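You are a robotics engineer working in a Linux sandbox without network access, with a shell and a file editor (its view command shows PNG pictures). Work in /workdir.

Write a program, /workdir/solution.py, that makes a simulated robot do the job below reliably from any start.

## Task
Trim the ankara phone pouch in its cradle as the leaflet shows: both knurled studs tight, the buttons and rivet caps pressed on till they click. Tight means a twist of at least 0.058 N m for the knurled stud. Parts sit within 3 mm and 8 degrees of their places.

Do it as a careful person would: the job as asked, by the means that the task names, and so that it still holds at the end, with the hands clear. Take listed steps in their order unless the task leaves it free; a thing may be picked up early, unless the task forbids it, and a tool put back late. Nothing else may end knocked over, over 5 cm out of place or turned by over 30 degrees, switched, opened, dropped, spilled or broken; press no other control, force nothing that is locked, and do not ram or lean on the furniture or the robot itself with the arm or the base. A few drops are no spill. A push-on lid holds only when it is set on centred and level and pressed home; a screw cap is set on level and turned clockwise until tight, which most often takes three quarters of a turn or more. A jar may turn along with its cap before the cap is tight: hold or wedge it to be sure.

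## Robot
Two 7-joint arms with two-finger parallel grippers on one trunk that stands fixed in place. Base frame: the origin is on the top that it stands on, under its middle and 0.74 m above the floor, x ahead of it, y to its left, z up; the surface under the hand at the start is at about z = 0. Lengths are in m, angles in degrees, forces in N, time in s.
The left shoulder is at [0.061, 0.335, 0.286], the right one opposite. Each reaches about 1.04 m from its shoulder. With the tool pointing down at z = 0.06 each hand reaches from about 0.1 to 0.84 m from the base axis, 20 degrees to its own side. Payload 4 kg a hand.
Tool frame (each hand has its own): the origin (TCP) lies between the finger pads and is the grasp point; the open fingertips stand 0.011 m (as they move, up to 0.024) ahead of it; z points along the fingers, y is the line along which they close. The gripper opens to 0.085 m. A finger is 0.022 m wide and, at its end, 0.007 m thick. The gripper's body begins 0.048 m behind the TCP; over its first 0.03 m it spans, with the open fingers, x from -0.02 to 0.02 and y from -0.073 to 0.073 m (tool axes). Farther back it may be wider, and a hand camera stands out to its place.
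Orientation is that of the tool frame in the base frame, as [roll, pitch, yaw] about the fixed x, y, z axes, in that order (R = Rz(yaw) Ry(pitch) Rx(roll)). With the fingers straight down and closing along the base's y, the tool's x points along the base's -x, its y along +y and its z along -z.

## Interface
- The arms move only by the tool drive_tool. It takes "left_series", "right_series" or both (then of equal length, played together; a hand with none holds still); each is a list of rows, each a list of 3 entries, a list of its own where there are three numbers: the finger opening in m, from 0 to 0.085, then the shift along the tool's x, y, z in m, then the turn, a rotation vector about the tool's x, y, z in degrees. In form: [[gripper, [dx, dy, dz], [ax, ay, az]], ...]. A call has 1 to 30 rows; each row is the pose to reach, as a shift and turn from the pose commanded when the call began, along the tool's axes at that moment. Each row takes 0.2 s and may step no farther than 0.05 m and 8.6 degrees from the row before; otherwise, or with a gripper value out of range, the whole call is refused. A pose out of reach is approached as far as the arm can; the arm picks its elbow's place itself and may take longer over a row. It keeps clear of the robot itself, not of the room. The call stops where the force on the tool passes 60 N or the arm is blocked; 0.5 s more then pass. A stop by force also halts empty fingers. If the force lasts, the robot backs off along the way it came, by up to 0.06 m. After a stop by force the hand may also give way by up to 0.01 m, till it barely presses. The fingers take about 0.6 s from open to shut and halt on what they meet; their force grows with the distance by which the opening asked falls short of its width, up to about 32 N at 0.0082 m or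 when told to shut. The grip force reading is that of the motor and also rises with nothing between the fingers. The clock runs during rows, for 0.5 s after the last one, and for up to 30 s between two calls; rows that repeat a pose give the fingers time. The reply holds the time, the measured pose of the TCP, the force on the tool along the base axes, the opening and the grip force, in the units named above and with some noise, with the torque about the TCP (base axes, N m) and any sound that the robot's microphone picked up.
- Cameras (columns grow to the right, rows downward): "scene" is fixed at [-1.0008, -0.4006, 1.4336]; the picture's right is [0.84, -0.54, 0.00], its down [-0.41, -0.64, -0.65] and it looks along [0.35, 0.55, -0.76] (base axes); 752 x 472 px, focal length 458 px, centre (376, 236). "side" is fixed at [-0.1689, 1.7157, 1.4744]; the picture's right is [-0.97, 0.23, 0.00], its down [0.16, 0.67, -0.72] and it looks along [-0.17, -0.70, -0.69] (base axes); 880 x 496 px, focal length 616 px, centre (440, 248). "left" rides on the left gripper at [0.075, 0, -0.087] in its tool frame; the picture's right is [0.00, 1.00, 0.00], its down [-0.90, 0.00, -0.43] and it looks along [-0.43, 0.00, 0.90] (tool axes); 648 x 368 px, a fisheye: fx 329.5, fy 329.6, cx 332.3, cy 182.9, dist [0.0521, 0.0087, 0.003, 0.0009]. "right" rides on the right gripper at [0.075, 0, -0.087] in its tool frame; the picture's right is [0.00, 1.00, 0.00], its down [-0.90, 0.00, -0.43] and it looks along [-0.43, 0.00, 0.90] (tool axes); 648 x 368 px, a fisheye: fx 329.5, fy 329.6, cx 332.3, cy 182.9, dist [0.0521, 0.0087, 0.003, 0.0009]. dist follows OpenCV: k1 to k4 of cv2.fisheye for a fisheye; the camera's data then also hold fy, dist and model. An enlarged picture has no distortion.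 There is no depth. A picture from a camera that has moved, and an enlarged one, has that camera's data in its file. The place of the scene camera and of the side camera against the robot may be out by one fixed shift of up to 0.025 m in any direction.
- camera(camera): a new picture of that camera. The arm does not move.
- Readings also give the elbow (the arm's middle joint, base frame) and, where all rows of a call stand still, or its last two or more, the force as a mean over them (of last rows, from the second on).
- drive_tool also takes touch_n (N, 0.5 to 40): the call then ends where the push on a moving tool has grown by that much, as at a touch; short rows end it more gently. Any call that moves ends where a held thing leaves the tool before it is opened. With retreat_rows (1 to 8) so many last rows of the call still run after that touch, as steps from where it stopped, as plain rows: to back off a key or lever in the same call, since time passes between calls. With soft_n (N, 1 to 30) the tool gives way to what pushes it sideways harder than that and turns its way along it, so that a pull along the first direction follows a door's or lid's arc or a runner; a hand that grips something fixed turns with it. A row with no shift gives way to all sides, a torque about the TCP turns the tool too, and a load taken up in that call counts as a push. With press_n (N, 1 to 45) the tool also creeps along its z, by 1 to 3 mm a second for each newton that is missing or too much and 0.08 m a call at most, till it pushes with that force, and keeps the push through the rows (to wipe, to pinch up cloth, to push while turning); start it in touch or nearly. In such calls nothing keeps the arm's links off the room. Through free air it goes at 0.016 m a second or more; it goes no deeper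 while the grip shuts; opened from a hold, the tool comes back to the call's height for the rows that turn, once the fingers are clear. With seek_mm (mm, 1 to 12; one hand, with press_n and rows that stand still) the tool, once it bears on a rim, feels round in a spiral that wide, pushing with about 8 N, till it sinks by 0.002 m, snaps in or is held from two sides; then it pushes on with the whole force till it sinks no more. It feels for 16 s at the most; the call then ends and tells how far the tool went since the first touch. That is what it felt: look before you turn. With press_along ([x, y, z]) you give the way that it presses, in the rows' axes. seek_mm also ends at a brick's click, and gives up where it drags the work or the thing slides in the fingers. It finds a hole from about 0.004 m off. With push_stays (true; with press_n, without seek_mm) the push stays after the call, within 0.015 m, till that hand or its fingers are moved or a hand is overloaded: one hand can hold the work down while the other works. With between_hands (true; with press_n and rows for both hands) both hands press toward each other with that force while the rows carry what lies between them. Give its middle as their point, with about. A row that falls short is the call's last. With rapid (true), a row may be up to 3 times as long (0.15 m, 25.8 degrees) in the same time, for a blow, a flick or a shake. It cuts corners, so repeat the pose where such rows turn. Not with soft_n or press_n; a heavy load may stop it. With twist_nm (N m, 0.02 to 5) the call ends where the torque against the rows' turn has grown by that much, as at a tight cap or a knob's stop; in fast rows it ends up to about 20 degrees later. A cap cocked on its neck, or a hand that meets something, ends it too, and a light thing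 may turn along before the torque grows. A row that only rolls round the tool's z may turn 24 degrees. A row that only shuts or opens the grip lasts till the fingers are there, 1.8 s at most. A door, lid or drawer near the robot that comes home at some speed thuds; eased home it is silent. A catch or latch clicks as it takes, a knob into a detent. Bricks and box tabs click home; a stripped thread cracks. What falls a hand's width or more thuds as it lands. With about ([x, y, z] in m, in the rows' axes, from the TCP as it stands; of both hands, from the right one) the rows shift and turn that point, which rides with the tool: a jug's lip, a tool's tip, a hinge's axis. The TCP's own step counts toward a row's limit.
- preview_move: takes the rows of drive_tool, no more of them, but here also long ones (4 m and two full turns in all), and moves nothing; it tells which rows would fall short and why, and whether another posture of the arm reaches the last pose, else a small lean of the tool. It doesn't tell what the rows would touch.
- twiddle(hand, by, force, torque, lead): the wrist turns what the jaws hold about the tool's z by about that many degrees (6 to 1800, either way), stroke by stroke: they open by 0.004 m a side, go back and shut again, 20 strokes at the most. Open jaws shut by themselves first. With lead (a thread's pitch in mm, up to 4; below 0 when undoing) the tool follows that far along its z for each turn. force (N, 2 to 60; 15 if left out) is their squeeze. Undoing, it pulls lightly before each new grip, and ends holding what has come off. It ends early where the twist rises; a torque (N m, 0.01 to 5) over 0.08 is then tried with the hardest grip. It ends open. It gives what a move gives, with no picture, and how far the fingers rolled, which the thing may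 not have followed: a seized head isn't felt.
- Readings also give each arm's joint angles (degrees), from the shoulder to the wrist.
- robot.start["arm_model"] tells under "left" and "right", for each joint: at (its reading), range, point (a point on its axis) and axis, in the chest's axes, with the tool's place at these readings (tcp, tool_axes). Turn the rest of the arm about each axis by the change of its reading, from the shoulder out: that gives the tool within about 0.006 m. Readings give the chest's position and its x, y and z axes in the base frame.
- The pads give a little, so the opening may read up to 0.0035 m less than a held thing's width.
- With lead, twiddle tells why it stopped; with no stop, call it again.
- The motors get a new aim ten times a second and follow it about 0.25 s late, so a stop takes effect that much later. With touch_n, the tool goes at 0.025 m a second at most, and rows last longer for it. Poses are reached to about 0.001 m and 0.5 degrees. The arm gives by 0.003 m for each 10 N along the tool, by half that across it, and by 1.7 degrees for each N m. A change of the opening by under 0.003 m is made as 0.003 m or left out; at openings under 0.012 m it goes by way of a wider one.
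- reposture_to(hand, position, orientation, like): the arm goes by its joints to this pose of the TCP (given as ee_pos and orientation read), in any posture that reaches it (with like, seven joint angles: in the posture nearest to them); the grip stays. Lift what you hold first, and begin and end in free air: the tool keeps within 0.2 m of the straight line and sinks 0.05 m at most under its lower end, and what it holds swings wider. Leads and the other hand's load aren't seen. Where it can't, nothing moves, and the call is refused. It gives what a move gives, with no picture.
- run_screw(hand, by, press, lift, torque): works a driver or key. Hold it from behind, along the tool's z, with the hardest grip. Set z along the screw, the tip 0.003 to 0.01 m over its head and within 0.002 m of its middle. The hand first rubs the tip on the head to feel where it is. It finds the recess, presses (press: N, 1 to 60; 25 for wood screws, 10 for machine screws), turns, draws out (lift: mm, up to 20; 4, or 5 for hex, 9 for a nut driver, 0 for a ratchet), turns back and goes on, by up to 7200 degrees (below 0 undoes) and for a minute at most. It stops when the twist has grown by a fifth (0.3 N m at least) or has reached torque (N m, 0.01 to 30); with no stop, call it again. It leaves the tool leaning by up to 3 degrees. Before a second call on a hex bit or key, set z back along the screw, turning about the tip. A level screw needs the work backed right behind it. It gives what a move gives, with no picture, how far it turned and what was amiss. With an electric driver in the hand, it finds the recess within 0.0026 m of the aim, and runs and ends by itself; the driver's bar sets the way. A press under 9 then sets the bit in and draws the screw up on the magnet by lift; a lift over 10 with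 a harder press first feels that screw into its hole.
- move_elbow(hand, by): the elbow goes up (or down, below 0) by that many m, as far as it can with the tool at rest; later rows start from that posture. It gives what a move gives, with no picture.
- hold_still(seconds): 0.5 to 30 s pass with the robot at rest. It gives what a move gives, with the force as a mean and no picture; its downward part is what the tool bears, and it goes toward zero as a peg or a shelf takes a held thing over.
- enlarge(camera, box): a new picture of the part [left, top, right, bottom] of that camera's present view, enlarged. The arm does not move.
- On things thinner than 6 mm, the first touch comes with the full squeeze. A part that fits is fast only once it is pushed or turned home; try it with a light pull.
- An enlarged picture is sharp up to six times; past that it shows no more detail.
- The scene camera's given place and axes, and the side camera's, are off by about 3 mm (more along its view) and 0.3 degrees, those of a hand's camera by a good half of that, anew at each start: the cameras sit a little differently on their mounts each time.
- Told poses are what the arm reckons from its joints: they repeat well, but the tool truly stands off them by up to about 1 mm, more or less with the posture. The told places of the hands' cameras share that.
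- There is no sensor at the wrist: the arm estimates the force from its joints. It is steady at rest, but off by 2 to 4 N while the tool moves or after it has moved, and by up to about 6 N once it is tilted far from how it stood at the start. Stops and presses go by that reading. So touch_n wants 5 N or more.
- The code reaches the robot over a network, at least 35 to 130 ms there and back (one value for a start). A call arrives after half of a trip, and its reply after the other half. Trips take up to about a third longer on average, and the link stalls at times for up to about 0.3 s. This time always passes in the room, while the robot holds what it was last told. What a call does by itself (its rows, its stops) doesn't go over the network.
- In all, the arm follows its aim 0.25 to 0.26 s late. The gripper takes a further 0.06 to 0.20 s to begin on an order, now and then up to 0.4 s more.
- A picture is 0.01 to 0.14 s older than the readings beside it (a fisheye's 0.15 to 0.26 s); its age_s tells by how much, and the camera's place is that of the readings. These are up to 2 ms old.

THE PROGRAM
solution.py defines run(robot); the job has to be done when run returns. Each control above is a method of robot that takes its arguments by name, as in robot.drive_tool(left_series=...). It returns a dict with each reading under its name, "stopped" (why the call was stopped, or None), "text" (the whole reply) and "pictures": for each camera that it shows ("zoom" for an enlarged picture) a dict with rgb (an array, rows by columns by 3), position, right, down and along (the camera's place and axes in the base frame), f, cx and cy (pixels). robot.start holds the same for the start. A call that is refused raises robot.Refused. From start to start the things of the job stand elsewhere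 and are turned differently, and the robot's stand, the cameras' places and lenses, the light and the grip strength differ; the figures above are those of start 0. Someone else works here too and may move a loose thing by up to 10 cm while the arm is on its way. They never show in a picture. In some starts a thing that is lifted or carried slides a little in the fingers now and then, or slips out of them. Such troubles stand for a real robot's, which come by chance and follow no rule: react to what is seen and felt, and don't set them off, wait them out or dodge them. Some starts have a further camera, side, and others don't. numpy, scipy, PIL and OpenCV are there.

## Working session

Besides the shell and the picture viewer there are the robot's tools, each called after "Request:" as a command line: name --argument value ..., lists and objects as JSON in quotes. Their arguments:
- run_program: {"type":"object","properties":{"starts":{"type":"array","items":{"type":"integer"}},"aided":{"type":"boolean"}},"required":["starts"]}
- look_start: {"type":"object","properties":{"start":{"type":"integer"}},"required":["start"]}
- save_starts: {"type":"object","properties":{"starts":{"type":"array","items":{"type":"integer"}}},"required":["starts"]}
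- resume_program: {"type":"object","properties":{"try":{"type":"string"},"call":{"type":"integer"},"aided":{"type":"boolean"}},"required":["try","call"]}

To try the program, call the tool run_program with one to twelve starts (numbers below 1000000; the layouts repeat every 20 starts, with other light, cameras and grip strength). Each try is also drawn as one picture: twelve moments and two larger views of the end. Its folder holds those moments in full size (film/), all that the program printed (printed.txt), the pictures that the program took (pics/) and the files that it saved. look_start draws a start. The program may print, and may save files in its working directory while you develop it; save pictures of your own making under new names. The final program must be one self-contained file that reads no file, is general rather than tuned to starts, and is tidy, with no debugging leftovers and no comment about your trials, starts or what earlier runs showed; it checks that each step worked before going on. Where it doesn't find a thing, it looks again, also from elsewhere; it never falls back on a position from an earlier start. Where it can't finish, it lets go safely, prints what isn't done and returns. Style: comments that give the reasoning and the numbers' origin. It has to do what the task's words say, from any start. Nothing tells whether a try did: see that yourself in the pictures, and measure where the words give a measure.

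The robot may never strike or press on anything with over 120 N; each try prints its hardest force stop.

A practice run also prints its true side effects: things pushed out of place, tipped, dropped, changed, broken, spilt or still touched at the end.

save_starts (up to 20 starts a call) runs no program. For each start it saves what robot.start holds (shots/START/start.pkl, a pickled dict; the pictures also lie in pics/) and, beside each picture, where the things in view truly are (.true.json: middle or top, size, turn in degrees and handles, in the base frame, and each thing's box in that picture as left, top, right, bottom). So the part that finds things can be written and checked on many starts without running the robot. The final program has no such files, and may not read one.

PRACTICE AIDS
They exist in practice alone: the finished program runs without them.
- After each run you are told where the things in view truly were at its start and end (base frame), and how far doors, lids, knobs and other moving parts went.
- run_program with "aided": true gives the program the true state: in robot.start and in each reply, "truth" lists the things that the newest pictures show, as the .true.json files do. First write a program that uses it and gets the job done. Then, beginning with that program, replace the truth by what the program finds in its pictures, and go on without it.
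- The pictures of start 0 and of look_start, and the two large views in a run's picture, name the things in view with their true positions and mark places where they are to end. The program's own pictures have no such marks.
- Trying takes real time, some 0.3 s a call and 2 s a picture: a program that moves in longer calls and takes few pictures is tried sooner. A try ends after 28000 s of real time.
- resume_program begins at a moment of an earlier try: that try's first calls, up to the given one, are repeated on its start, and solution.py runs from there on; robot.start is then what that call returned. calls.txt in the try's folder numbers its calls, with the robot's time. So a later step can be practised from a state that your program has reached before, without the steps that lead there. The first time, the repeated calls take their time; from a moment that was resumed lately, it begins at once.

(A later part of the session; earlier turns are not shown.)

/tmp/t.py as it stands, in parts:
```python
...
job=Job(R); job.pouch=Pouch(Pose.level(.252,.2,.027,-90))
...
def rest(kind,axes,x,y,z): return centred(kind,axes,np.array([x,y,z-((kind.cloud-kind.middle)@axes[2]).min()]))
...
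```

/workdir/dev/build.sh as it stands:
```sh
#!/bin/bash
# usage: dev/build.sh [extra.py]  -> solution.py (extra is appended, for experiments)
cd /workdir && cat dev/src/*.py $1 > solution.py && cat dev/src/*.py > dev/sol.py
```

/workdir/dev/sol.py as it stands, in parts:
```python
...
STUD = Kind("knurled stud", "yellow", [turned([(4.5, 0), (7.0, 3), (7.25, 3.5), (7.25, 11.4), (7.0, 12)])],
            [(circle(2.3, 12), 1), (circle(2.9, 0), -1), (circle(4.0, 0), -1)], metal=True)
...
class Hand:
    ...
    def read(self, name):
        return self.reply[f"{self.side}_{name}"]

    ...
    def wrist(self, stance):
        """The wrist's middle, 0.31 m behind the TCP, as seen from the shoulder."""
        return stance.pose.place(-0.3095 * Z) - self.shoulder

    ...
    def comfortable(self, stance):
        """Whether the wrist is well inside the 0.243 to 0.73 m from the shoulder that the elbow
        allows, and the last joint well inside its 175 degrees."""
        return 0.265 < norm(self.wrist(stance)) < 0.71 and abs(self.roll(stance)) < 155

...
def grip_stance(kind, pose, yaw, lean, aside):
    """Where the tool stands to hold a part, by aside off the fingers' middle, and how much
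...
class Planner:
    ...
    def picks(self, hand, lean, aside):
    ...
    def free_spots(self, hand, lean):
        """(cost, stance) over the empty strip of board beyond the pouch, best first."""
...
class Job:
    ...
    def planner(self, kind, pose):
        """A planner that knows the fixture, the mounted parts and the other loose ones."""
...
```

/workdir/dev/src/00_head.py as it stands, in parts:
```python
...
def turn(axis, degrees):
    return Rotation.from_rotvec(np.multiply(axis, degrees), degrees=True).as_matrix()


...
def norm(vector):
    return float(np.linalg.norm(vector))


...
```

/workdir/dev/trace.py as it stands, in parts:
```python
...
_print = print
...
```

```bash
cd /workdir && cat dev/src/20_view.py dev/src/25_find.py
```

```text
# ---------------------------------------------------------------------------- pictures

class View:
    """One hand-camera picture, fisheye or enlarged, with the geometry to measure in it."""

    def __init__(self, picture, tool, mount):
        self.rgb, self.tool = picture["rgb"], tool
        self.f, self.centre = picture["f"], np.array([picture["cx"], picture["cy"]])
        self.dist = picture.get("dist")
        axes = np.array([picture[name] for name in ("right", "down", "along")], float).T
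        self.told = tool.inverse() @ Pose(np.array(picture["position"], float), axes)
        self.remount(mount)
        self._edges = {}

    def remount(self, mount):
        """Corrects the camera's told place by a small motion in the tool's frame."""
        self.camera = self.tool @ mount @ self.told

    def project(self, points):
        seen = self.camera.local(points)
        depth = np.maximum(seen[..., 2:], 1e-6)
        if self.dist is None:
            return self.centre + self.f * seen[..., :2] / depth
        off_axis = np.maximum(np.hypot(seen[..., :1], seen[..., 1:2]), 1e-9)
        angle = np.arctan2(off_axis, depth)
        bent = angle * np.polyval([*self.dist[::-1], 1.0], angle ** 2)
        return self.centre + self.f * bent * seen[..., :2] / off_axis

    def inside(self, pixels, margin=2):
        size = np.array(self.rgb.shape[1::-1])
        return np.all((pixels >= margin) & (pixels < size - margin), axis=-1)

    def scale(self, point):
        """Pixels per m at a point."""
        return self.f / norm(point - self.camera.at)

    def plan(self, points):
        """The picture resampled at a grid of points, and which of them it shows."""
        pixels = self.project(points).astype(np.float32)
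        # Rays that pass the open fingertips on the far side are hidden, but for the gap.
        rays = self.tool.local(points) - self.told.at
        passing = self.told.at + rays * (0.1 / np.maximum(rays[..., 2:], 1e-6))
        clear = (passing[..., 0] > 0.014) | ((abs(passing[..., 1]) < 0.038) & (passing[..., 0] > -0.05))
        shown = self.inside(pixels) & clear
        middle = tuple(n // 2 for n in points.shape[:2])
        shrink = norm(points[0, 1] - points[0, 0]) * self.scale(points[middle])
        smooth = cv2.GaussianBlur(self.rgb, (0, 0), 0.4 * shrink) if shrink > 1.5 else self.rgb
        return cv2.remap(smooth, pixels, None, cv2.INTER_LINEAR), shown

    def showing(self, rgb):
        """The same view with another picture."""
        view = copy.copy(self)
        view.rgb, view._edges = rgb, {}
        return view

    def cover(self, kind, pose):
        """A mask of the pixels that a thing covers, with a rim of 1.5 mm."""
        mask = np.zeros(self.rgb.shape[:2], np.uint8)
        hull = cv2.convexHull(np.clip(self.project(pose.place(kind.cloud)), -9999, 9999).astype(np.int32))
        cv2.fillConvexPoly(mask, hull, 1)
        return cv2.polylines(mask, [hull], True, 1, math.ceil(3 * MM * self.scale(pose.at)))

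    def painted(self, mask):
        """The same view with the masked pixels in a dark teal, which no part has."""
        return self.showing(np.where(mask[..., None], np.uint8([40, 55, 52]), self.rgb))

    def patches(self, colour, point):
        """The same view, light where it has a colour and dark elsewhere."""
        shrink = 1 / (self.scale(point) * 0.4 * MM)
        small = cv2.resize(self.rgb, None, fx=shrink, fy=shrink, interpolation=cv2.INTER_AREA)
        likeness = cv2.resize(colour_map(small, colour, 0.4 * MM), self.rgb.shape[1::-1])
        return self.showing(np.dstack([100 + 150 * likeness] * 3).astype(np.uint8))

    def edges(self, blur):
        """The colour gradient's products (xx, xy, yy) after a blur of so many pixels."""
        blur = round(max(blur, 1.0) * 4) / 4
        if blur not in self._edges:
            # The logarithm makes an edge in the hand's shadow count like one in the sun.
            image = cv2.GaussianBlur(np.log(self.rgb.astype(np.float32) + 25.0), (0, 0), blur)
            gx, gy = (cv2.Sobel(image, cv2.CV_32F, *d, scale=blur / 8) for d in ((1, 0), (0, 1)))
            self._edges[blur] = np.dstack([g.sum(-1) for g in (gx * gx, gx * gy, gy * gy)])
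        return self._edges[blur]


def sample(image, pixels):
    """Values of an image at a two-dimensional array of pixel places."""
    return cv2.remap(image, pixels.astype(np.float32), None, cv2.INTER_LINEAR)


def grid(frame, half_x, half_y, step):
    """Points on a frame's x-y plane; columns run along x and rows along y."""
    xs, ys = (np.arange(-round(h / step), round(h / step) + 1) * step for h in (half_x, half_y))
    gx, gy = np.meshgrid(xs, ys)
    return frame.place(np.stack([gx, gy, 0 * gx], -1))


def colour_map(rgb, colour, step):
    """How much each pixel of a plan with this step looks like the colour, from 0 to 1.

    The logarithms of red/green and blue/green hardly change with the light.  They read about
    (-0.1, 0.5) on navy, (0.5, 0.5) on magenta, (0.25, -1.1) on yellow and brass, (0.6, -0.8)
    on orange, (-0.8, -0.5) on green, (0.3, -0.3) on wood and (-0.1, 0) on the board.
    """
    smooth = cv2.GaussianBlur(rgb, (0, 0), max(0.5, 0.8 * MM / step))
    log = np.log(smooth.astype(np.float32) + 6.0)
    red, blue = log[..., 0] - log[..., 1], log[..., 2] - log[..., 1]
    yellow = ramp(-blue - red, 0.3, 0.6)
    if colour == "yellow":
        return yellow * ramp(red, -0.3, -0.1)
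    if colour == "navy":
        return ramp(blue - np.maximum(red, 0), 0.18, 0.33)
    if colour == "cloth":
        return ramp(blue, 0.12, 0.27)
    if colour == "green":
        return ramp(-red, 0.35, 0.6)
    if colour == "orange":
        return ramp(red, 0.2, 0.35) * ramp(-blue, 0.4, 0.6) * ramp(red + 0.4 * blue, 0.0, 0.1)
    grey = 1 - ramp(np.hypot(red, blue + 0.06), 0.17, 0.3)
    around = cv2.medianBlur(smooth[..., 0], round(20 * MM / step) * 2 + 1)
    bright = ramp(log[..., 0] - np.log(around + 6.0), 0.05, 0.3)
    if colour == "white":
        return grey * bright
    # Chrome has no hue of its own, but it glitters where the board and shadows are smooth.
    detail = log[..., 0] - cv2.GaussianBlur(log[..., 0], (0, 0), 2 * MM / step)
    glitter = ramp(np.sqrt(cv2.GaussianBlur(detail ** 2, (0, 0), 1.5 * MM / step)), 0.012, 0.05)
    return ramp(cv2.GaussianBlur(grey, (0, 0), 1.5 * MM / step), 0.5, 0.9) * np.maximum(glitter, bright)


def stencil(corners, step, half):
    """A filter that gives the mean inside a convex outline less twice that of a belt round it."""
    mask = np.zeros((2 * half + 1,) * 2, np.uint8)
    hull = cv2.convexHull(np.round((corners[:, :2] / step + half) * 16).astype(np.int32))
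    cv2.fillConvexPoly(mask, hull, 1, shift=4)
    away = cv2.distanceTransform(1 - mask, cv2.DIST_L2, 3) * step
    belt = (away > 4 * MM) & (away < 10 * MM)
    return (mask / mask.sum() - 2 * belt / belt.sum()).astype(np.float32)


def match_shape(image, cloud, step, yaws):
    """For each pixel, the best response of a colour map to an outline, and the yaw of it."""
    half = int((np.hypot(cloud[:, 0], cloud[:, 1]).max() + 10 * MM) / step) + 1
    scores = np.array([cv2.filter2D(image, -1, stencil(cloud @ turn(Z, yaw).T, step, half),
                                    borderType=cv2.BORDER_REPLICATE) for yaw in yaws])
    return scores.max(0), np.asarray(yaws)[scores.argmax(0)]


def candidates(views, kind, points, count):
    """The likeliest places of a part on a grid of points, by colour and size: (score, pose)."""
    step = norm(points[0, 1] - points[0, 0])
    near = np.ones((int(12 * MM / step) | 1,) * 2)
    scores, yaws = [], []
    for view in views:
        rgb, shown = view.plan(points)
        # What is hidden may have any colour: else a corner of the band would pass for a strap.
        image = np.where(shown, colour_map(rgb, kind.colour, step), 0.5).astype(np.float32)
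        score, yaw = match_shape(image, kind.cloud, step, range(0, 180, 6) if kind.flat else [0])
        scores.append(np.maximum(score, 0))
        yaws.append(yaw)
    # Views from different sides put a tall part up to 6 mm apart, and brass that mirrors the
    # light has no colour in some of them, so the two best views nearby count.
    support = np.sort([cv2.dilate(score, near) for score in scores], axis=0)[-2:].mean(0)
    scores = np.array(scores)
    merit = 0.9 * support + 0.1 * scores.max(0)
    found = []
    for _ in range(count):
        best = np.unravel_index(merit.argmax(), merit.shape)
        if merit[best] < 0.12:
            break
        yaw = yaws[scores[:, best[0], best[1]].argmax()][best]
        found.append((float(merit[best]), Pose(points[best], turn(Z, yaw))))
        merit[np.linalg.norm(points - points[best], axis=-1) < 0.55 * kind.size[:2].sum()] = 0
    return found


def outline(kind, pose, view, rings=True):
    """Points of a part on the edges that a view should show, and the edges' normals there."""
    points, tangents = [], []
    for body in kind.bodies:
        pixels = view.project(pose.place(body))
        hull = cv2.convexHull(pixels.astype(np.float32), returnPoints=False)[:, 0]
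        hull = np.r_[hull, hull[0]]
        sides = np.diff(pixels[hull], axis=0)
        run = np.r_[0, np.cumsum(np.linalg.norm(sides, axis=1))]
        count = int(np.clip(run[-1] / view.scale(pose.at) / (0.7 * MM), 20, 140))
        marks = np.linspace(0, run[-1], count, endpoint=False)
        points.append(np.stack([np.interp(marks, run, column) for column in body[hull].T], -1))
        tangents.append(sides[np.searchsorted(run, marks, "right") - 1])
    sight = pose.local(view.camera.at)
    for ring, side in kind.rings if rings else ():
        if side * sight[2] > 0.25 * norm(sight):
            seen = view.project(pose.place(ring))
            points.append(ring)
            tangents.append(np.roll(seen, -1, 0) - np.roll(seen, 1, 0))
    normals = np.concatenate(tangents)[:, ::-1] * [1, -1]
    return np.concatenate(points), normals / np.linalg.norm(normals, axis=1, keepdims=True)


def edge_strength(view, blur, pixels, normals):
    """The colour gradient across and along the expected edge, at rows of pixels per normal."""
    xx, xy, yy = np.moveaxis(sample(view.edges(blur), pixels), -1, 0)
    nx, ny = normals.T[..., None].astype(np.float32)
    across = np.maximum(xx * nx * nx + 2 * xy * nx * ny + yy * ny * ny, 0)
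    return np.sqrt(across), np.sqrt(np.maximum(xx + yy - across, 0))


def slide_outline(views, kind, pose, reach, step=0.35 * MM):
    """Tries the outline at level shifts of up to reach; gives the best score and pose."""
    shifts = grid(Pose(np.zeros(3)), reach, reach, step).reshape(-1, 3)
    total = 0.0
    for view in views:
        points, normals = outline(kind, pose, view)
        pixels = view.project(pose.place(points))
        moved = view.project(pose.at + shifts) - view.project(pose.at)
        across, along = edge_strength(view, 0.7 * step * view.scale(pose.at),
                                      pixels[:, None] + moved, normals)
        total = total + np.mean(across / (across + 2 * along + 0.03), axis=0)
    return float(total.max()) / len(views), pose.shifted(shifts[total.argmax()])


def edge_offsets(view, kind, pose, reach, blur):
    """For each outline point, how far off along its normal the nearest clear edge lies (m)."""
    points, normals = outline(kind, pose, view)
    scale = view.scale(pose.at)
    offsets = np.linspace(-reach, reach, 33)
    pixels = view.project(pose.place(points))
    across, along = edge_strength(view, blur * scale,
                                  pixels[:, None] + normals[:, None] * offsets[:, None] * scale,
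                                  normals)
    inner = across[:, 1:-1]
    peaks = (inner >= across[:, :-2]) & (inner > across[:, 2:]) & (inner > 2 * along[:, 1:-1])
    merit = peaks * (inner > 0.015) * inner * np.exp(-(offsets[1:-1] / reach) ** 2)
    clear = (merit.max(1) > 0) & view.inside(pixels, 5)
    return points[clear], normals[clear], offsets[1:-1][merit.argmax(1)][clear], len(points)


SLIDE, SPIN = [0, 1], [5]          # components of a step as Pose.nudged takes it
RISE, TILT = [2], [3, 4]
FREE = SLIDE + RISE + TILT + SPIN
SEEN = 0.4                         # an outline with this share on edges is the part's


def fit_outline(views, kind, pose, free, coarse=1):
    """Draws an outline onto the edges within about coarse mm; gives the share of it that then
    lies on one, and its pose."""
    unit = np.diag([MM, MM, MM, 1.0, 1.0, 1.0])[free]
    size, blur = coarse * MM, min(coarse, 5) * 0.1 * MM
    for reach in (0.9, 0.7, 0.5, 0.5):
        slopes, offsets = [], []
        for view in views:
            points, normals, offset, _ = edge_offsets(view, kind, pose, reach * size, blur)
            here = view.project(pose.place(points))
            slopes.append(np.array([np.sum((view.project(pose.nudged(u).place(points)) - here)
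                                           * normals, 1) for u in unit]).T / view.scale(pose.at))
            offsets.append(offset)
        slopes, offsets = np.concatenate(slopes) / size, np.concatenate(offsets) / size
        step = np.zeros(len(free))
        for _ in range(8):
            weighted = slopes.T / (1 + ((offsets - slopes @ step) / 0.15) ** 2)
            step = np.linalg.solve(weighted @ slopes + 0.01 * np.eye(len(free)), weighted @ offsets)
        pose = pose.nudged(step @ unit)
    shares = [np.sum(abs(offset) < 0.3 * size) / count for *_, offset, count
              in (edge_offsets(view, kind, pose, 0.6 * size, blur) for view in views)]
    return float(min(shares)), pose


def centred(kind, axes, middle):
    return Pose(middle - axes @ kind.middle, axes)


def underside(kind, pose):
    return float(pose.place(kind.cloud)[:, 2].min())


def along_sight(view, point, z):
    """The point at height z on a view's line of sight to a point."""
    ray = point - view.camera.at
    return view.camera.at + ray * (z - view.camera.at[2]) / ray[2]


def resting_fits(views, kind, spot):
    """Fits of a part that lies squarely on one of the known levels, near a spot of its colour."""
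    if kind.flat:
        attitudes = [turn(Z, spot.yaw + end + off) for end in (0, 180) for off in (-3, -1.5, 0, 1.5, 3)]
    else:
        attitudes = [np.eye(3), turn(Y, 180)] + [turn(Z, a) @ turn(Y, 90) for a in range(0, 360, 15)]
    tries = []
    for axes, level in itertools.product(attitudes, LEVELS):
        height = -((kind.cloud - kind.middle) @ axes[2]).min()
        pose = centred(kind, axes, along_sight(views[-1], spot.at, level + height))
        tries.append(slide_outline(views, kind, pose, 5 * MM, 0.5 * MM))
    fits = []
    for _, pose in sorted(tries, key=lambda t: -t[0])[:8]:
        spin = SPIN if kind.flat or abs(pose.tilt - 90) < 45 else []
        pose = slide_outline(views, kind, pose, MM, 0.25 * MM)[1]
        pose = fit_outline(views, kind, pose, SLIDE + spin)[1]
        # The cameras tell heights to 1 or 2 mm, so the height is free for the verdict.
        share, free = fit_outline(views, kind, pose, SLIDE + RISE + spin)
        if abs(free.at[2] - pose.at[2]) < 3 * MM:
            fits.append((share - 15 * abs(free.at[2] - pose.at[2]), pose))
    return fits


def leaning_fits(views, patches, kind, spot):
    """Fits of a part in any attitude: first to the patch of its colour, then to its edges."""
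    if kind.flat:
        attitudes = [turn(Z, spot.yaw) @ turn(axis, 30) for axis in (0 * X, X, -X, Y, -Y)]
    else:
        attitudes = [np.eye(3)] + [turn(Z, a) @ turn(Y, tilt)
                                   for tilt in (35, 70) for a in range(0, 360, 45)]
    tries = []
    for axes, z in itertools.product(attitudes, (0.008, 0.022, 0.036)):
        pose = centred(kind, axes, along_sight(views[-1], spot.at, z))
        for coarse in (4 + kind.size.max() / (10 * MM), 5, 2):
            share, pose = fit_outline(patches, kind, pose, FREE, coarse)
        tries.append((share, pose))
    fits = []
    for _, pose in sorted(tries, key=lambda t: -t[0])[:24]:
        # A patch of colour hardly tells the two ends of a part apart.
        for axes in (pose.axes, pose.axes @ turn(Z if kind.flat else Y, 180)):
            twin = fit_outline(views, kind, centred(kind, axes, pose.place(kind.middle)), FREE, 2)[1]
            fits.append(fit_outline(views, kind, twin, FREE))
    return fits


def hole_verdict(views, kind, pose):
    """From -1 to 1: whether the hole under a button or cap is dark where it ought to show."""
    verdicts = []
    for view in views:
        sight = pose.local(view.camera.at)
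        if kind.snaps and sight[2] < -0.25 * norm(sight):
            hole, face = (sample(view.rgb, view.project(pose.place(circle(r, 0)))[None]).sum(-1) + 30
                          for r in (1.5, 3.6))
            verdicts.append(2 * ramp(np.percentile(np.log(face / hole), 25), 0.0, 0.3) - 1)
    return float(np.mean(verdicts)) if verdicts else 0.0


def colour_verdict(patches, kind, pose):
    """How much more of the part's colour there is within its outline than just outside it."""
    verdicts = []
    for view in patches:
        middle = view.project(pose.place(kind.middle))
        spokes = view.project(pose.place(outline(kind, pose, view, rings=False)[0])) - middle
        beyond = 1 + 2.5 * MM * view.scale(pose.at) / np.linalg.norm(spokes, axis=1, keepdims=True)
        rows = middle + np.array([0.4 * spokes, 0.65 * spokes, 0.85 * spokes, beyond * spokes])
        likeness = np.maximum(sample(view.rgb[..., 0], rows) - 100.0, 0).mean(1) / 150
        verdicts.append(likeness[:3].mean() - likeness[3])
    return float(np.mean(verdicts))


def measure(views, plain, kind, near):
    """A loose part's pose from close views of two sides, or None if it is not near there.

    plain holds the same views with what is known to have the part's colour painted out.
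    """
    spots = candidates(plain[-1:], kind, grid(Pose(near), 0.06, 0.06, MM), 3)
    patches = [view.patches(kind.colour, near) for view in plain]
    for score, spot in sorted(spots, key=lambda s: norm(s[1].at - near)):
        if score < 0.15 or norm(spot.at - near) > 0.04:
            continue
        # A free fit catches more stray edges than a bound one, most of all on metal, whose
        # sides mirror the ground.  So it has to be clearly better.
        fits = [(share, (0.25 if kind.metal else 0.12) - 0.08 * (abs(pose.tilt - 90) < 45), pose)
                for share, pose in resting_fits(views, kind, spot)]
        fits += [(share, 0.0, pose) for share, pose in leaning_fits(views, patches, kind, spot)]
        rated = []
        for share, bonus, pose in fits:
            if share > 0.3 and underside(kind, pose) > -3 * MM:
                colour = colour_verdict(patches, kind, pose)
                # Share and colour add up to 1.3 or more on a part, and to under 1.2 on anything
                # else; brass reads 0.1 less, and chrome can be told by its edges alone.
                sure = share > 0.53 if kind is CAP else share + colour > 1.25 - 0.1 * kind.metal
                merit = share + bonus + 0.3 * colour + 0.2 * hole_verdict(views, kind, pose)
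                rated += [(merit, pose)] if sure else []
        if rated:
            return max(rated, key=lambda fit: fit[0])[1]
    return None
```

```bash
cd /workdir && cat dev/src/30_pouch.py dev/trace.py
```

```text
# ------------------------------------------------------------------------------- pouch

def spot_pouch(views):
    """The pouch's pose to a few mm, from pictures of the whole table."""
    table = grid(Pose.level(0.35, 0.1, POUCH_Z), 0.3, 0.55, 4 * MM)
    found = candidates(views, CLOTH, table, 1)
    if not found or found[0][0] < 0.4:
        return None
    points = grid(found[0][1], 0.12, 0.08, 1.5 * MM)
    plans = [view.plan(points) for view in views]
    cloth, navy = (sum(colour_map(rgb, colour, 1.5 * MM) * shown for rgb, shown in plans)
                   / np.maximum(sum(shown for _, shown in plans), 1) for colour in ("cloth", "navy"))
    score, yaw = match_shape(cloth.astype(np.float32), CLOTH.cloud, 1.5 * MM, range(-9, 10))
    best = np.unravel_index(score.argmax(), score.shape)
    rows = len(navy) // 2
    end = 0 if navy[rows:].sum() > navy[:rows].sum() else 180
    return Pose.level(*points[best], found[0][1].yaw + yaw[best] + end)


def fit_pins(view, guess):
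    """The pouch's pose as one close picture of its bare pins shows it."""
    tries = [slide_outline([view], PINS, guess @ Pose.level(0, 0, 0, yaw), 8 * MM, 0.6 * MM)
             for yaw in range(-5, 6)]
    pose = max(tries, key=lambda t: t[0])[1]
    tries = [slide_outline([view], PINS, pose.nudged(np.array([0, 0, rise, 0, 0, yaw])), 2 * MM)
             for yaw in (-0.5, 0, 0.5) for rise in (-2 * MM, 0, 2 * MM)]
    pose = fit_outline([view], PINS, max(tries, key=lambda t: t[0])[1], SLIDE + RISE + SPIN)[1]
    return fit_outline([view], PINS, pose, FREE)


def solve_mount(views, poses):
    """The correction of a camera's mount that makes its views of the pins agree.

    An error of the mount turns with the wrist while the pouch stays, so views at several
    yaws tell the two apart.  Gives the correction, the pouch's pose and the misfit in m.
    """
    marks = PINS.cloud[::12]
    pixels = [view.project(pose.place(marks)) for view, pose in zip(views, poses)]
    start = Pose.level(*poses[0].at[:2], POUCH_Z, poses[0].yaw)

    def unpack(x):
        return (Pose(np.zeros(3)).nudged(np.r_[x[:3] * MM, x[3:6]]),
                start.nudged(np.array([x[6] * MM, x[7] * MM, 0, 0, 0, x[8]])))

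    def misfit(x):
        mount, pouch = unpack(x)
        errors = []
        for view, seen in zip(views, pixels):
            view.remount(mount)
            error = (view.project(pouch.place(marks)) - seen) / view.scale(pouch.at) / MM
            errors.append(error[view.inside(seen)].ravel())
        # The mount is within about 2 mm and 0.2 degrees of what is told.
        return np.concatenate(errors + [x[:3] / 2, x[3:6] / 0.2])

    best = least_squares(misfit, np.zeros(9))
    return (*unpack(best.x), float(np.sqrt(np.mean(misfit(best.x)[:-6] ** 2))) * MM)


class Pouch:
    """Where the pouch lies.  It has about 1 mm of play in its cradle, and its pins get
    covered, so it is found anew before each step by the print on its cloth."""

    STEP, HALF = 0.2 * MM, (0.089, 0.049)

    def __init__(self, pose):
        self.pose = pose
        self.marks, self.looks = np.zeros((0, 2)), np.zeros((0, 128), np.float32)
        self.print = 0.0

    def pattern(self, view, pose):
        """The print seen from above, if the pouch lay at pose, with the light evened out."""
        rgb, shown = view.plan(grid(pose, *self.HALF, self.STEP))
        log = np.log(rgb[..., 0].astype(np.float32) + 15.0)
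        return (log - cv2.GaussianBlur(log, (0, 0), 15)) * shown, shown

    def features(self, view, pose):
        """Places in the pouch's frame and looks of spots in the print."""
        pattern, shown = self.pattern(view, pose)
        spots, looks = cv2.SIFT_create(2500).detectAndCompute(
            np.clip(128 + 110 * pattern, 0, 255).astype(np.uint8),
            cv2.erode(shown.astype(np.uint8), np.ones((15, 15))))
        if not spots:
            return np.zeros((0, 2)), np.zeros((0, 128), np.float32)
        return np.array([spot.pt for spot in spots]) * self.STEP - self.HALF, looks

    def learn(self, view, pose):
        marks, looks = self.features(view, pose)
        self.marks, self.looks = np.r_[self.marks, marks], np.r_[self.looks, looks]
        self.print = self.print + self.pattern(view, pose)[0]

    def without_print(self, view):
        """The view with the bare print painted out, which leaves what lies on the pouch.

        The band and the large button are of the same cloth as the pouch's stripe.  A view too
        coarse to recognise the print loses the whole top.
        """
        twin = copy.copy(self)
        if not twin.locate(view):
            return view.painted(view.cover(CLOTH, self.pose))
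        seen, known = (cv2.GaussianBlur(image, (0, 0), 2.5)
                       for image in (self.pattern(view, twin.pose)[0], self.print))
        both, a, b = (cv2.GaussianBlur(product, (0, 0), 1.6 * MM / self.STEP)
                      for product in (seen * known, seen ** 2, known ** 2))
        bare = cv2.morphologyEx((both > 0.6 * np.sqrt(a * b)).astype(np.uint8), cv2.MORPH_OPEN,
                                np.ones((15, 15)))
        pixels = view.project(grid(twin.pose, *self.HALF, self.STEP)[bare > 0]).round().astype(int)
        mask = np.zeros(view.rgb.shape[:2], np.uint8)
        mask[tuple(pixels[view.inside(pixels)].T[::-1])] = 1
        return view.painted(cv2.dilate(mask, np.ones((5, 5))))

    def locate(self, view):
        """Updates the pose from a close picture; tells whether the print was recognised."""
        marks, looks = self.features(view, self.pose)
        if not len(marks) or not len(self.marks):
            return False
        pairs = []
        tree = cKDTree(self.marks)
        for mark, look, near in zip(marks, looks, tree.query_ball_point(marks, 8 * MM)):
            if near:
                unlike = np.linalg.norm(self.looks[near] - look, axis=1)
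                if unlike.min() < 200:
                    pairs.append((self.marks[near[unlike.argmin()]], mark))
        if len(pairs) < 30:
            return False
        known, seen = np.array(pairs).transpose(1, 0, 2) / MM
        motion, agree = cv2.estimateAffinePartial2D(known.copy(), seen.copy(),
                                                    ransacReprojThreshold=0.25)
        if motion is None or agree.sum() < 25:
            return False
        # A print that looks too large lies nearer the camera: the scale gives the height.
        scale, yaw = np.hypot(*motion[:, 0]), math.degrees(math.atan2(motion[1, 0], motion[0, 0]))
        middle = self.pose.place([*motion[:, 2] * MM, 0.0])
        at = view.camera.at + (middle - view.camera.at) / scale
        if abs(at[2] - POUCH_Z) > 4 * MM:
            return False
        self.pose = Pose.level(*at, self.pose.yaw + yaw)
        return True


# ---- development tracing (not part of the final program)
import time as _time, traceback as _tb
_F = open("trace.txt", "w"); _S = dict(n=0, t=0.0, depth=0, truth=[])
def _fmt(v):
    if isinstance(v, Pose):
        return "P(%.1f,%.1f,%.1f y%.1f t%.1f)" % (*(v.at * 1000), v.yaw, math.degrees(math.acos(np.clip(v.axes[2, 2], -1, 1))))
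    if isinstance(v, Stance): return "S(%.1f,%.1f,%.1f y%.0f l%.0f)" % (*(v.at * 1000), v.yaw, v.lean)
    if isinstance(v, Plan): return "Plan(%.1f %s %s %s a%.0f%s)" % (v.cost, v.hand.side, _fmt(v.pick), _fmt(v.drop), v.aside * 1000, "" if v.to_seat else " BENCH")
    if isinstance(v, Hand): return v.side[0].upper()
    if isinstance(v, Kind): return v.name.split()[0]
    if isinstance(v, Place): return v.kind.name.split()[0] + str(v.seat[1])
    if isinstance(v, View): return "V"
    if isinstance(v, np.ndarray): return str(np.round(v * 1000, 1).tolist()) if v.size < 7 else "A"
    if isinstance(v, (float, np.floating)): return "%.4g" % v
    if isinstance(v, (list, tuple)): return "[" + ",".join(_fmt(x) for x in v[:4]) + "]"
    if isinstance(v, Job) or callable(v): return ""
    return str(v)[:40]
def _log(s):
    _F.write("%4d %5.0f %s%s\n" % (_S["n"], _S["t"], " " * _S["depth"], s)); _F.flush()
_move = Hand.move
def _mv(s, *g, **k):
    try: _move(s, *g, **k)
    except Trouble: _log("move failed: aim %s at %s joints %s" % (_fmt(g[-1]), _fmt(s.stance), s.read("joint angles"))); raise
Hand.move = _mv
def _wrap(f, name, extra=None, enter=False):
    def g(*a, **k):
        if enter: _log("> %s %s" % (name, " ".join(_fmt(x) for x in a)))
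        _S["depth"] += 1; t0 = _time.process_time()
        try: r = f(*a, **k)
        except Exception as e:
            _S["depth"] -= 1; _log("!! %s %s: %s" % (name, type(e).__name__, e)); raise
        _S["depth"] -= 1; dt = _time.process_time() - t0
        if not enter or r is not None:
            _log("%s %s -> %s%s%s" % (name, "" if enter else " ".join(_fmt(x) for x in a), _fmt(r), extra(a, r) if extra else "", " cpu%.1f" % dt if dt > 1.5 and not enter else ""))
        return r
    return g
def _truth(a, r):
    ks = [x.kind if isinstance(x, Place) else x for x in a if isinstance(x, (Kind, Place))]
    if not ks: return ""
    key = {"closing": "tab", "pocket": "band"}.get(ks[0].name.split()[0], ks[0].name.split()[0])
    return "  TRUE " + " ".join("%s y%s t%s" % (np.round(np.array(t["centre"]) * 1000).astype(int).tolist(), t["yaw"], t.get("tilt")) for t in _S["truth"] if key in t["name"] and "pouch" not in t["name"]) if _S["truth"] else ""
for _n in ("survey", "calibrate", "fit", "grip", "set_down", "press_home", "screw_home", "inspect", "lay_down", "free_hands", "fasten", "shove"):
    if hasattr(Job, _n): setattr(Job, _n, _wrap(getattr(Job, _n), _n, None, True))
for _n in ("plan", "refit", "height_on_pins"):
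    if hasattr(Job, _n): setattr(Job, _n, _wrap(getattr(Job, _n), _n, _truth if _n != "plan" else None))
Place.on_pins = _wrap(Place.on_pins, "on_pins")
Hand.check_hold = _wrap(Hand.check_hold, "hold", lambda a, r: " gap %.1f F %.0f W %s held %s" % (a[0].read("finger_gap") * 1000, a[0].read("grasp_force"), a[0].read("wrist_force"), _fmt(a[0].load.held.place(a[0].load.kind.middle))))
_loc = Pouch.locate
def _locate(s, v):
    r = _loc(s, v); _S["copy"] or _log("locate %s %s" % (r, _fmt(s.pose))); return r
Pouch.locate = _locate
_wp = Pouch.without_print; _S["copy"] = False
def _wpr(s, v):
    _S["copy"] = True; r = _wp(s, v); _S["copy"] = False; return r
Pouch.without_print = _wpr
_fo = fit_outline
def fit_outline(v, k, p, *free):
    r = _fo(v, k, p, *free); _S.setdefault("q", []).append("%.2f" % r[0]); return r
_log0 = _log
def _log(s):
    q = _S.pop("q", None); _log0(s + (" q=" + ",".join(q[-2:]) if q else ""))
measure = _wrap(measure, "measure", _truth); solve_mount = _wrap(solve_mount, "solve_mount")
_settle = Hand.settle
def _st(s, goal, offset=np.zeros(3), **k):
    n = _S["n"]; _settle(s, goal, offset, **k); e = goal - s.tool.place(offset)
    if norm(e[:2]) > 0.0005 or _S["n"] - n > 2: _log("settle %d calls, left %s" % (_S["n"] - n, _fmt(e)))
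Hand.settle = _st
class _Robot:
    def __init__(s, r): s._r, s.start, s.Refused = r, r.start, r.Refused
    def __getattr__(s, name):
        def call(**k):
            _S["n"] += 1
            r = getattr(s._r, name)(**k); _S["t"] = r.get("t", _S["t"])
            if r.get("truth"):
                names = {t["name"] for t in r["truth"]}
                _S["truth"] = list(r["truth"]) + [t for t in _S["truth"] if t["name"] not in names]
            side = k.get("hand") or ("left" if "left_series" in k else "right")
            if name == "preview_move":
                if "every row is in reach" not in r["text"]: _log("preview: " + r["text"][:130].replace("\n", " "))
            elif name == "twiddle" or r.get("heard") or "press_n" in k or (r.get("stopped") and "touch_n" not in k):
                _log("%s %s z=%s F=%s heard=%s rolled=%s stop=%s" % (name, {x: k[x] for x in k if "series" not in x and x != "hand"}, r.get(side + "_ee_pos"), r.get(side + "_wrist_force"), r.get("heard"), r.get("fingers rolled"), str(r.get("stopped"))[:90]))
            return r
        return call
_survey = Job.survey
def _sv(s, *a):
    _survey(s, *a)
    for k, ps in s.loose.items():
        if ps: _log("  loose %s %s%s" % (_fmt(k), " ".join("(%.0f,%.0f)" % tuple(p.at[:2] * 1000) for p in ps), _truth([k], 0)))
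Job.survey = _sv
_run = run
_print = print
def print(*a): _log("PRINT " + " ".join(map(str, a))); _print(" ".join(map(str, a))[:70])
def run(robot):
    try: globals().get("_experiment", _run)(_Robot(robot))
    except Exception: _log(_tb.format_exc()); print("CRASH")
```

```bash
cd /workdir && cat > /tmp/t2.py <<'E'
exec(open('/tmp/t.py').read().split('for place,pose in')[0])
pose=rest(STUD,turn(Y,180),.3,-.1,0)
pl=job.planner(STUD,pose)
for hand in job.hands:
    for lean in (0,30,-30,45):
        _print(hand.side,lean,[(round(p.cost,1),round(p.pick.yaw)) for p in pl.picks(hand,lean,0.0)][:5], grip_stance(STUD,pose,0,lean,0)[1], hand.comfortable(grip_stance(STUD,pose,-130,lean,0)[0]), norm(hand.wrist(grip_stance(STUD,pose,-130,lean,0)[0])))
    for lean in range(-30,61,15):
        _print('  spots',lean,[(round(c,1),round(s.yaw)) for c,s in pl.free_spots(hand,lean)[:4]])
E
python3 /tmp/t2.py
```

```text
right 0 [] 0.004 True 0.3356064834322267
right 30 [] -0.0008082903768654741 False 0.16620256290725854
right -30 [] -0.0008082903768654741 True 0.498864715469622
right 45 [] -0.004211774900609143 False 0.10458610753392933
  spots -30 [(np.float64(0.0), -115), (np.float64(0.0), -85), (np.float64(0.0), -85), (np.float64(0.1), -55)]
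  spots -15 [(np.float64(0.0), -145), (np.float64(0.0), -115), (np.float64(0.0), -145), (np.float64(0.0), -115)]
  spots 0 [(np.float64(0.0), -145), (np.float64(0.0), -115), (np.float64(0.0), -145), (np.float64(0.0), -115)]
  spots 15 [(np.float64(0.0), -145), (np.float64(0.0), -115), (np.float64(0.0), -145), (np.float64(0.0), -115)]
  spots 30 [(np.float64(0.0), -115), (np.float64(0.0), -145), (np.float64(0.0), -115), (np.float64(0.0), -115)]
  spots 45 [(np.float64(0.0), -145), (np.float64(0.0), -145), (np.float64(0.0), -115), (np.float64(0.0), -85)]
  spots 60 [(np.float64(0.0), -85), (np.float64(0.0), -85), (np.float64(0.1), -55), (np.float64(0.1), -55)]
left 0 [] 0.004 True 0.500083814696842
left 30 [] -0.0008082903768654741 True 0.579139400146458
left -30 [] -0.0008082903768654741 True 0.4647483958611682
left 45 [] -0.004211774900609143 True 0.625873805012304
  spots -30 [(np.float64(0.0), -125), (np.float64(0.0), -125), (np.float64(0.0), -125), (np.float64(0.0), -125)]
  spots -15 [(np.float64(0.0), -185), (np.float64(0.0), -155), (np.float64(0.0), -185), (np.float64(0.0), -155)]
  spots 0 [(np.float64(0.0), -185), (np.float64(0.0), -155), (np.float64(0.0), -185), (np.float64(0.0), -155)]
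  spots 15 [(np.float64(0.0), -155), (np.float64(0.0), -185), (np.float64(0.0), -155), (np.float64(0.0), -185)]
  spots 30 [(np.float64(0.0), -185), (np.float64(0.0), -155), (np.float64(0.0), -125), (np.float64(0.0), -125)]
  spots 45 [(np.float64(0.0), -125), (np.float64(0.1), -245), (np.float64(0.1), -95), (np.float64(0.4), -275)]
  spots 60 [(np.float64(0.0), -125), (np.float64(0.1), -245), (np.float64(0.1), -95), (np.float64(0.4), -275)]
```

```bash
cd /workdir && sed -i 's/,.3,-.1,0)/,.3,-.16,0)/' /tmp/t.py && time python3 /tmp/t.py 2>&1 | cut -c1-220
```

```text
   0     0 plan  knurled35 P(146.8,150.4,0.0 y0.0 t0.0) -> Plan(1.0 right S(146.8,150.4,26.5 y-180 l0) S(287.0,147.0,57.5 y-180 l0) a0)
     end tilt 0 width 14.5
   0     0 plan  knurled35 P(300.0,-160.0,12.0 y180.0 t180.0) -> Plan(37.2 right S(306.5,-153.5,27.9 y-135 l-30) S(365.8,119.1,61.1 y-85 l60) a-3 BENCH)
     end tilt 90 width 14.5
   0     0 plan  knurled35 P(364.0,200.0,21.0 y180.0 t180.0) -> Plan(37.2 left S(370.5,206.5,36.9 y-135 l-30) S(352.0,52.8,61.1 y-125 l60) a-3 BENCH)
     end tilt 90 width 14.5
   0     0 plan  knurled35 P(358.8,197.0,16.2 y30.0 t90.0) -> Plan(20.0 left S(370.5,203.8,37.0 y-150 l-20) S(352.0,52.8,61.1 y-125 l60) a0 BENCH)
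     end tilt 10 width 14.5
   0     0 plan  knurled35 P(367.0,194.8,16.2 y120.0 t90.0) -> Plan(20.1 right S(360.2,206.5,37.0 y-60 l-20) S(365.8,119.1,61.1 y-85 l60) a0 BENCH)
     end tilt 10 width 14.5
   0     0 plan  white31 P(364.0,200.0,19.0 y180.0 t180.0) -> Plan(37.1 left S(368.4,204.4,36.7 y-135 l-30) S(352.2,53.1,60.9 y-125 l60) a-6 BENCH)
     end tilt 90 width 21.0
   0     0 plan  white31 P(359.0,200.0,19.5 y0.0 t90.0) -> Plan(20.4 left S(370.6,200.0,37.6 y-180 l-20) S(352.2,53.1,60.9 y-125 l60) a0 BENCH)
     end tilt 10 width 21.0
   0     0 plan  white31 P(257.5,240.0,32.0 y0.0 t30.0) -> Plan(13.0 left S(270.6,240.0,54.7 y-180 l-30) S(364.0,260.0,72.8 y-185 l0) a0 BENCH)
     end tilt 0 width 21.0
   0     0 plan  rivet34 P(364.0,200.0,17.4 y180.0 t180.0) -> Plan(38.7 left S(368.8,204.8,36.9 y-135 l-30) S(352.0,52.8,61.1 y-125 l60) a-6 BENCH)
     end tilt 90 width 14.0
   0     0 plan  strap35 P(300.0,50.7,17.1 y-90.0 t20.0) -> Plan(12.7 right S(300.0,45.2,41.0 y-90 l20) S(364.0,260.0,72.9 y-145 l0) a0 BENCH)
     end tilt 0 width 20.0
   0     0 plan  strap35 P(364.0,200.0,9.0 y-90.0 t0.0) -> Plan(0.0 right S(364.0,203.0,34.5 y-90 l0) S(287.0,155.0,52.5 y-90 l0) a0)
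     end tilt 0 width 20.0
   0     0 plan  pocket0 P(300.0,399.4,15.2 y-90.0 t16.0) -> Plan(19.5 left S(302.9,400.0,33.5 y-180 l-10) S(369.2,329.5,68.5 y-185 l-15) a0 BENCH)
     end tilt 17 width 46.5
   0     0 plan  pocket0 P(327.0,390.0,17.0 y-90.0 t0.0) -> Plan(3.5 left S(331.0,390.0,38.0 y-180 l-12) S(256.0,258.0,48.0 y-180 l-12) a0)
     end tilt 0 width 48.0
   0     0 plan  closing0 P(237.0,9.0,17.0 y-90.0 t0.0) -> Plan(0.0 left S(237.0,9.0,33.9 y-180 l0) S(252.0,146.0,43.9 y-180 l0) a0)
     end tilt 0 width 68.0
real	0m9.161s
user	0m9.215s
sys	0m0.056s
```

```bash
cd /workdir && dev/build.sh dev/trace.py
```

```text
(no output)
```

Request:
run_program --starts '[4,15]' --aided true

```text
start 4: the program ran to its end; ended at 1476 s after 874 calls; force stops 0; side effects: none; picture: runs/014_start4/film.png
truly, at the start (base frame, m): dotted pocket band middle [0.327, 0.39, 0.019], turned -90.0 degrees; yellow closing tab middle [0.237, 0.009, 0.019], turned -90.0 degrees; strap loop middle [0.312, 0.026, 0.019], turned -90.0 degrees; strap loop middle [0.312, -0.069, 0.019], turned -90.0 degrees; knurled stud middle [0.176, -0.193, 0.006], turned 97.0 degrees; knurled stud middle [0.146, 0.152, 0.006], turned 167.0 degrees; rivet cap middle [0.357, 0.465, 0.021], turned -90.0 degrees; rivet cap middle [0.302, 0.465, 0.021], turned -90.0 degrees; large button middle [0.237, -0.065, 0.023], turned -90.0 degrees; green covered button middle [0.222, 0.41, 0.022], turned -90.0 degrees; orange covered button middle [0.222, 0.465, 0.022], turned -90.0 degrees; white covered button middle [0.222, 0.355, 0.022], turned -90.0 degrees; pouch leaflet middle [0.543, 0.251, 0.133], turned -90.0 degrees; pouch work board middle [0.292, 0.2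, 0.01], turned -90.0 degrees; stiffened phone pouch middle [0.252, 0.2, 0.025], turned -90.0 degrees; folded green pouch middle [0.21, 0.8, 0.009], turned -86.0 degrees
truly, at the end (base frame, m): dotted pocket band middle [0.24, 0.26, 0.029], turned -89.0 degrees; yellow closing tab middle [0.241, 0.148, 0.029], turned -89.0 degrees; strap loop middle [0.277, 0.146, 0.029], turned -87.0 degrees; strap loop middle [0.206, 0.144, 0.029], turned -92.0 degrees; knurled stud middle [0.207, 0.149, 0.037], turned 81.0 degrees; knurled stud middle [0.277, 0.15, 0.037], turned 149.0 degrees; rivet cap middle [0.344, 0.467, 0.021], turned -89.0 degrees; rivet cap middle [0.289, 0.466, 0.021], turned -89.0 degrees; large button middle [0.241, 0.164, 0.037], turned -102.0 degrees; green covered button middle [0.21, 0.211, 0.032], turned -149.0 degrees; orange covered button middle [0.241, 0.211, 0.032], turned -90.0 degrees; white covered button middle [0.272, 0.211, 0.032], turned -89.0 degrees; folded green pouch middle [0.21, 0.8, 0.009], turned -86.0 degrees; folded orange pouch middle [0.11, 0.765, 0.009], turned -96.0 degrees
Mishap: the pocket band does not go onto its pin
Mishap: the pocket band is not on its pin
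Mishap: no loose pocket band is to be seen
Mishap: no loose pocket band is to be seen
Mishap: no loose pocket band is to be seen
Mishap: no loose pocket band is to be seen
Mishap: no loose pocket band is to be seen
Mishap: no loose pocket band is to be seen
Giving up: the step keeps failing
Not done: pocket band, rivet cap, rivet cap

start 15: the program ran to its end; ended at 1134 s after 580 calls; force stops 0; side effects: none; picture: runs/014_start15/film.png
truly, at the start (base frame, m): dotted pocket band middle [0.377, 0.39, 0.019], turned -90.0 degrees; yellow closing tab middle [0.287, 0.009, 0.019], turned -90.0 degrees; strap loop middle [0.362, 0.026, 0.019], turned -90.0 degrees; strap loop middle [0.362, -0.069, 0.019], turned -90.0 degrees; knurled stud middle [0.186, -0.045, 0.006], turned -70.0 degrees; knurled stud middle [0.425, 0.105, 0.015], turned -157.0 degrees; rivet cap middle [0.407, 0.465, 0.021], turned -90.0 degrees; rivet cap middle [0.352, 0.465, 0.021], turned -90.0 degrees; large button middle [0.287, -0.065, 0.023], turned -90.0 degrees; green covered button middle [0.272, 0.41, 0.022], turned -90.0 degrees; orange covered button middle [0.272, 0.465, 0.022], turned -90.0 degrees; white covered button middle [0.272, 0.355, 0.022], turned -90.0 degrees; stiffened phone pouch middle [0.302, 0.2, 0.025], turned -90.0 degrees; pouch work board middle [0.342, 0.2, 0.01], turned -90.0 degrees; pouch leaflet middle [0.61, 0.234, 0.133], turned -86.0 degrees
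truly, at the end (base frame, m): dotted pocket band middle [0.303, 0.268, 0.029], turned -91.0 degrees; yellow closing tab middle [0.301, 0.156, 0.029], turned -90.0 degrees; strap loop middle [0.336, 0.152, 0.029], turned -91.0 degrees; strap loop middle [0.266, 0.152, 0.029], turned -91.0 degrees; knurled stud middle [0.267, 0.157, 0.037], turned -173.0 degrees; knurled stud middle [0.337, 0.156, 0.037], turned -168.0 degrees; rivet cap middle [0.269, 0.268, 0.035], turned -87.0 degrees; rivet cap middle [0.337, 0.267, 0.035], turned -92.0 degrees; large button middle [0.302, 0.171, 0.037], turned -91.0 degrees; green covered button middle [0.271, 0.219, 0.032], turned -90.0 degrees; orange covered button middle [0.302, 0.218, 0.032], turned -92.0 degrees; white covered button middle [0.333, 0.218, 0.032], turned -91.0 degrees; folded green pouch middle [0.26, 0.8, 0.009], turned -86.0 degrees; folded orange pouch middle [0.16, 0.765, 0.009], turned -96.0 degrees; coiled strap middle [0.061, 0.781, 0.009], turned 90.0 degrees
The pouch is trimmed.
```

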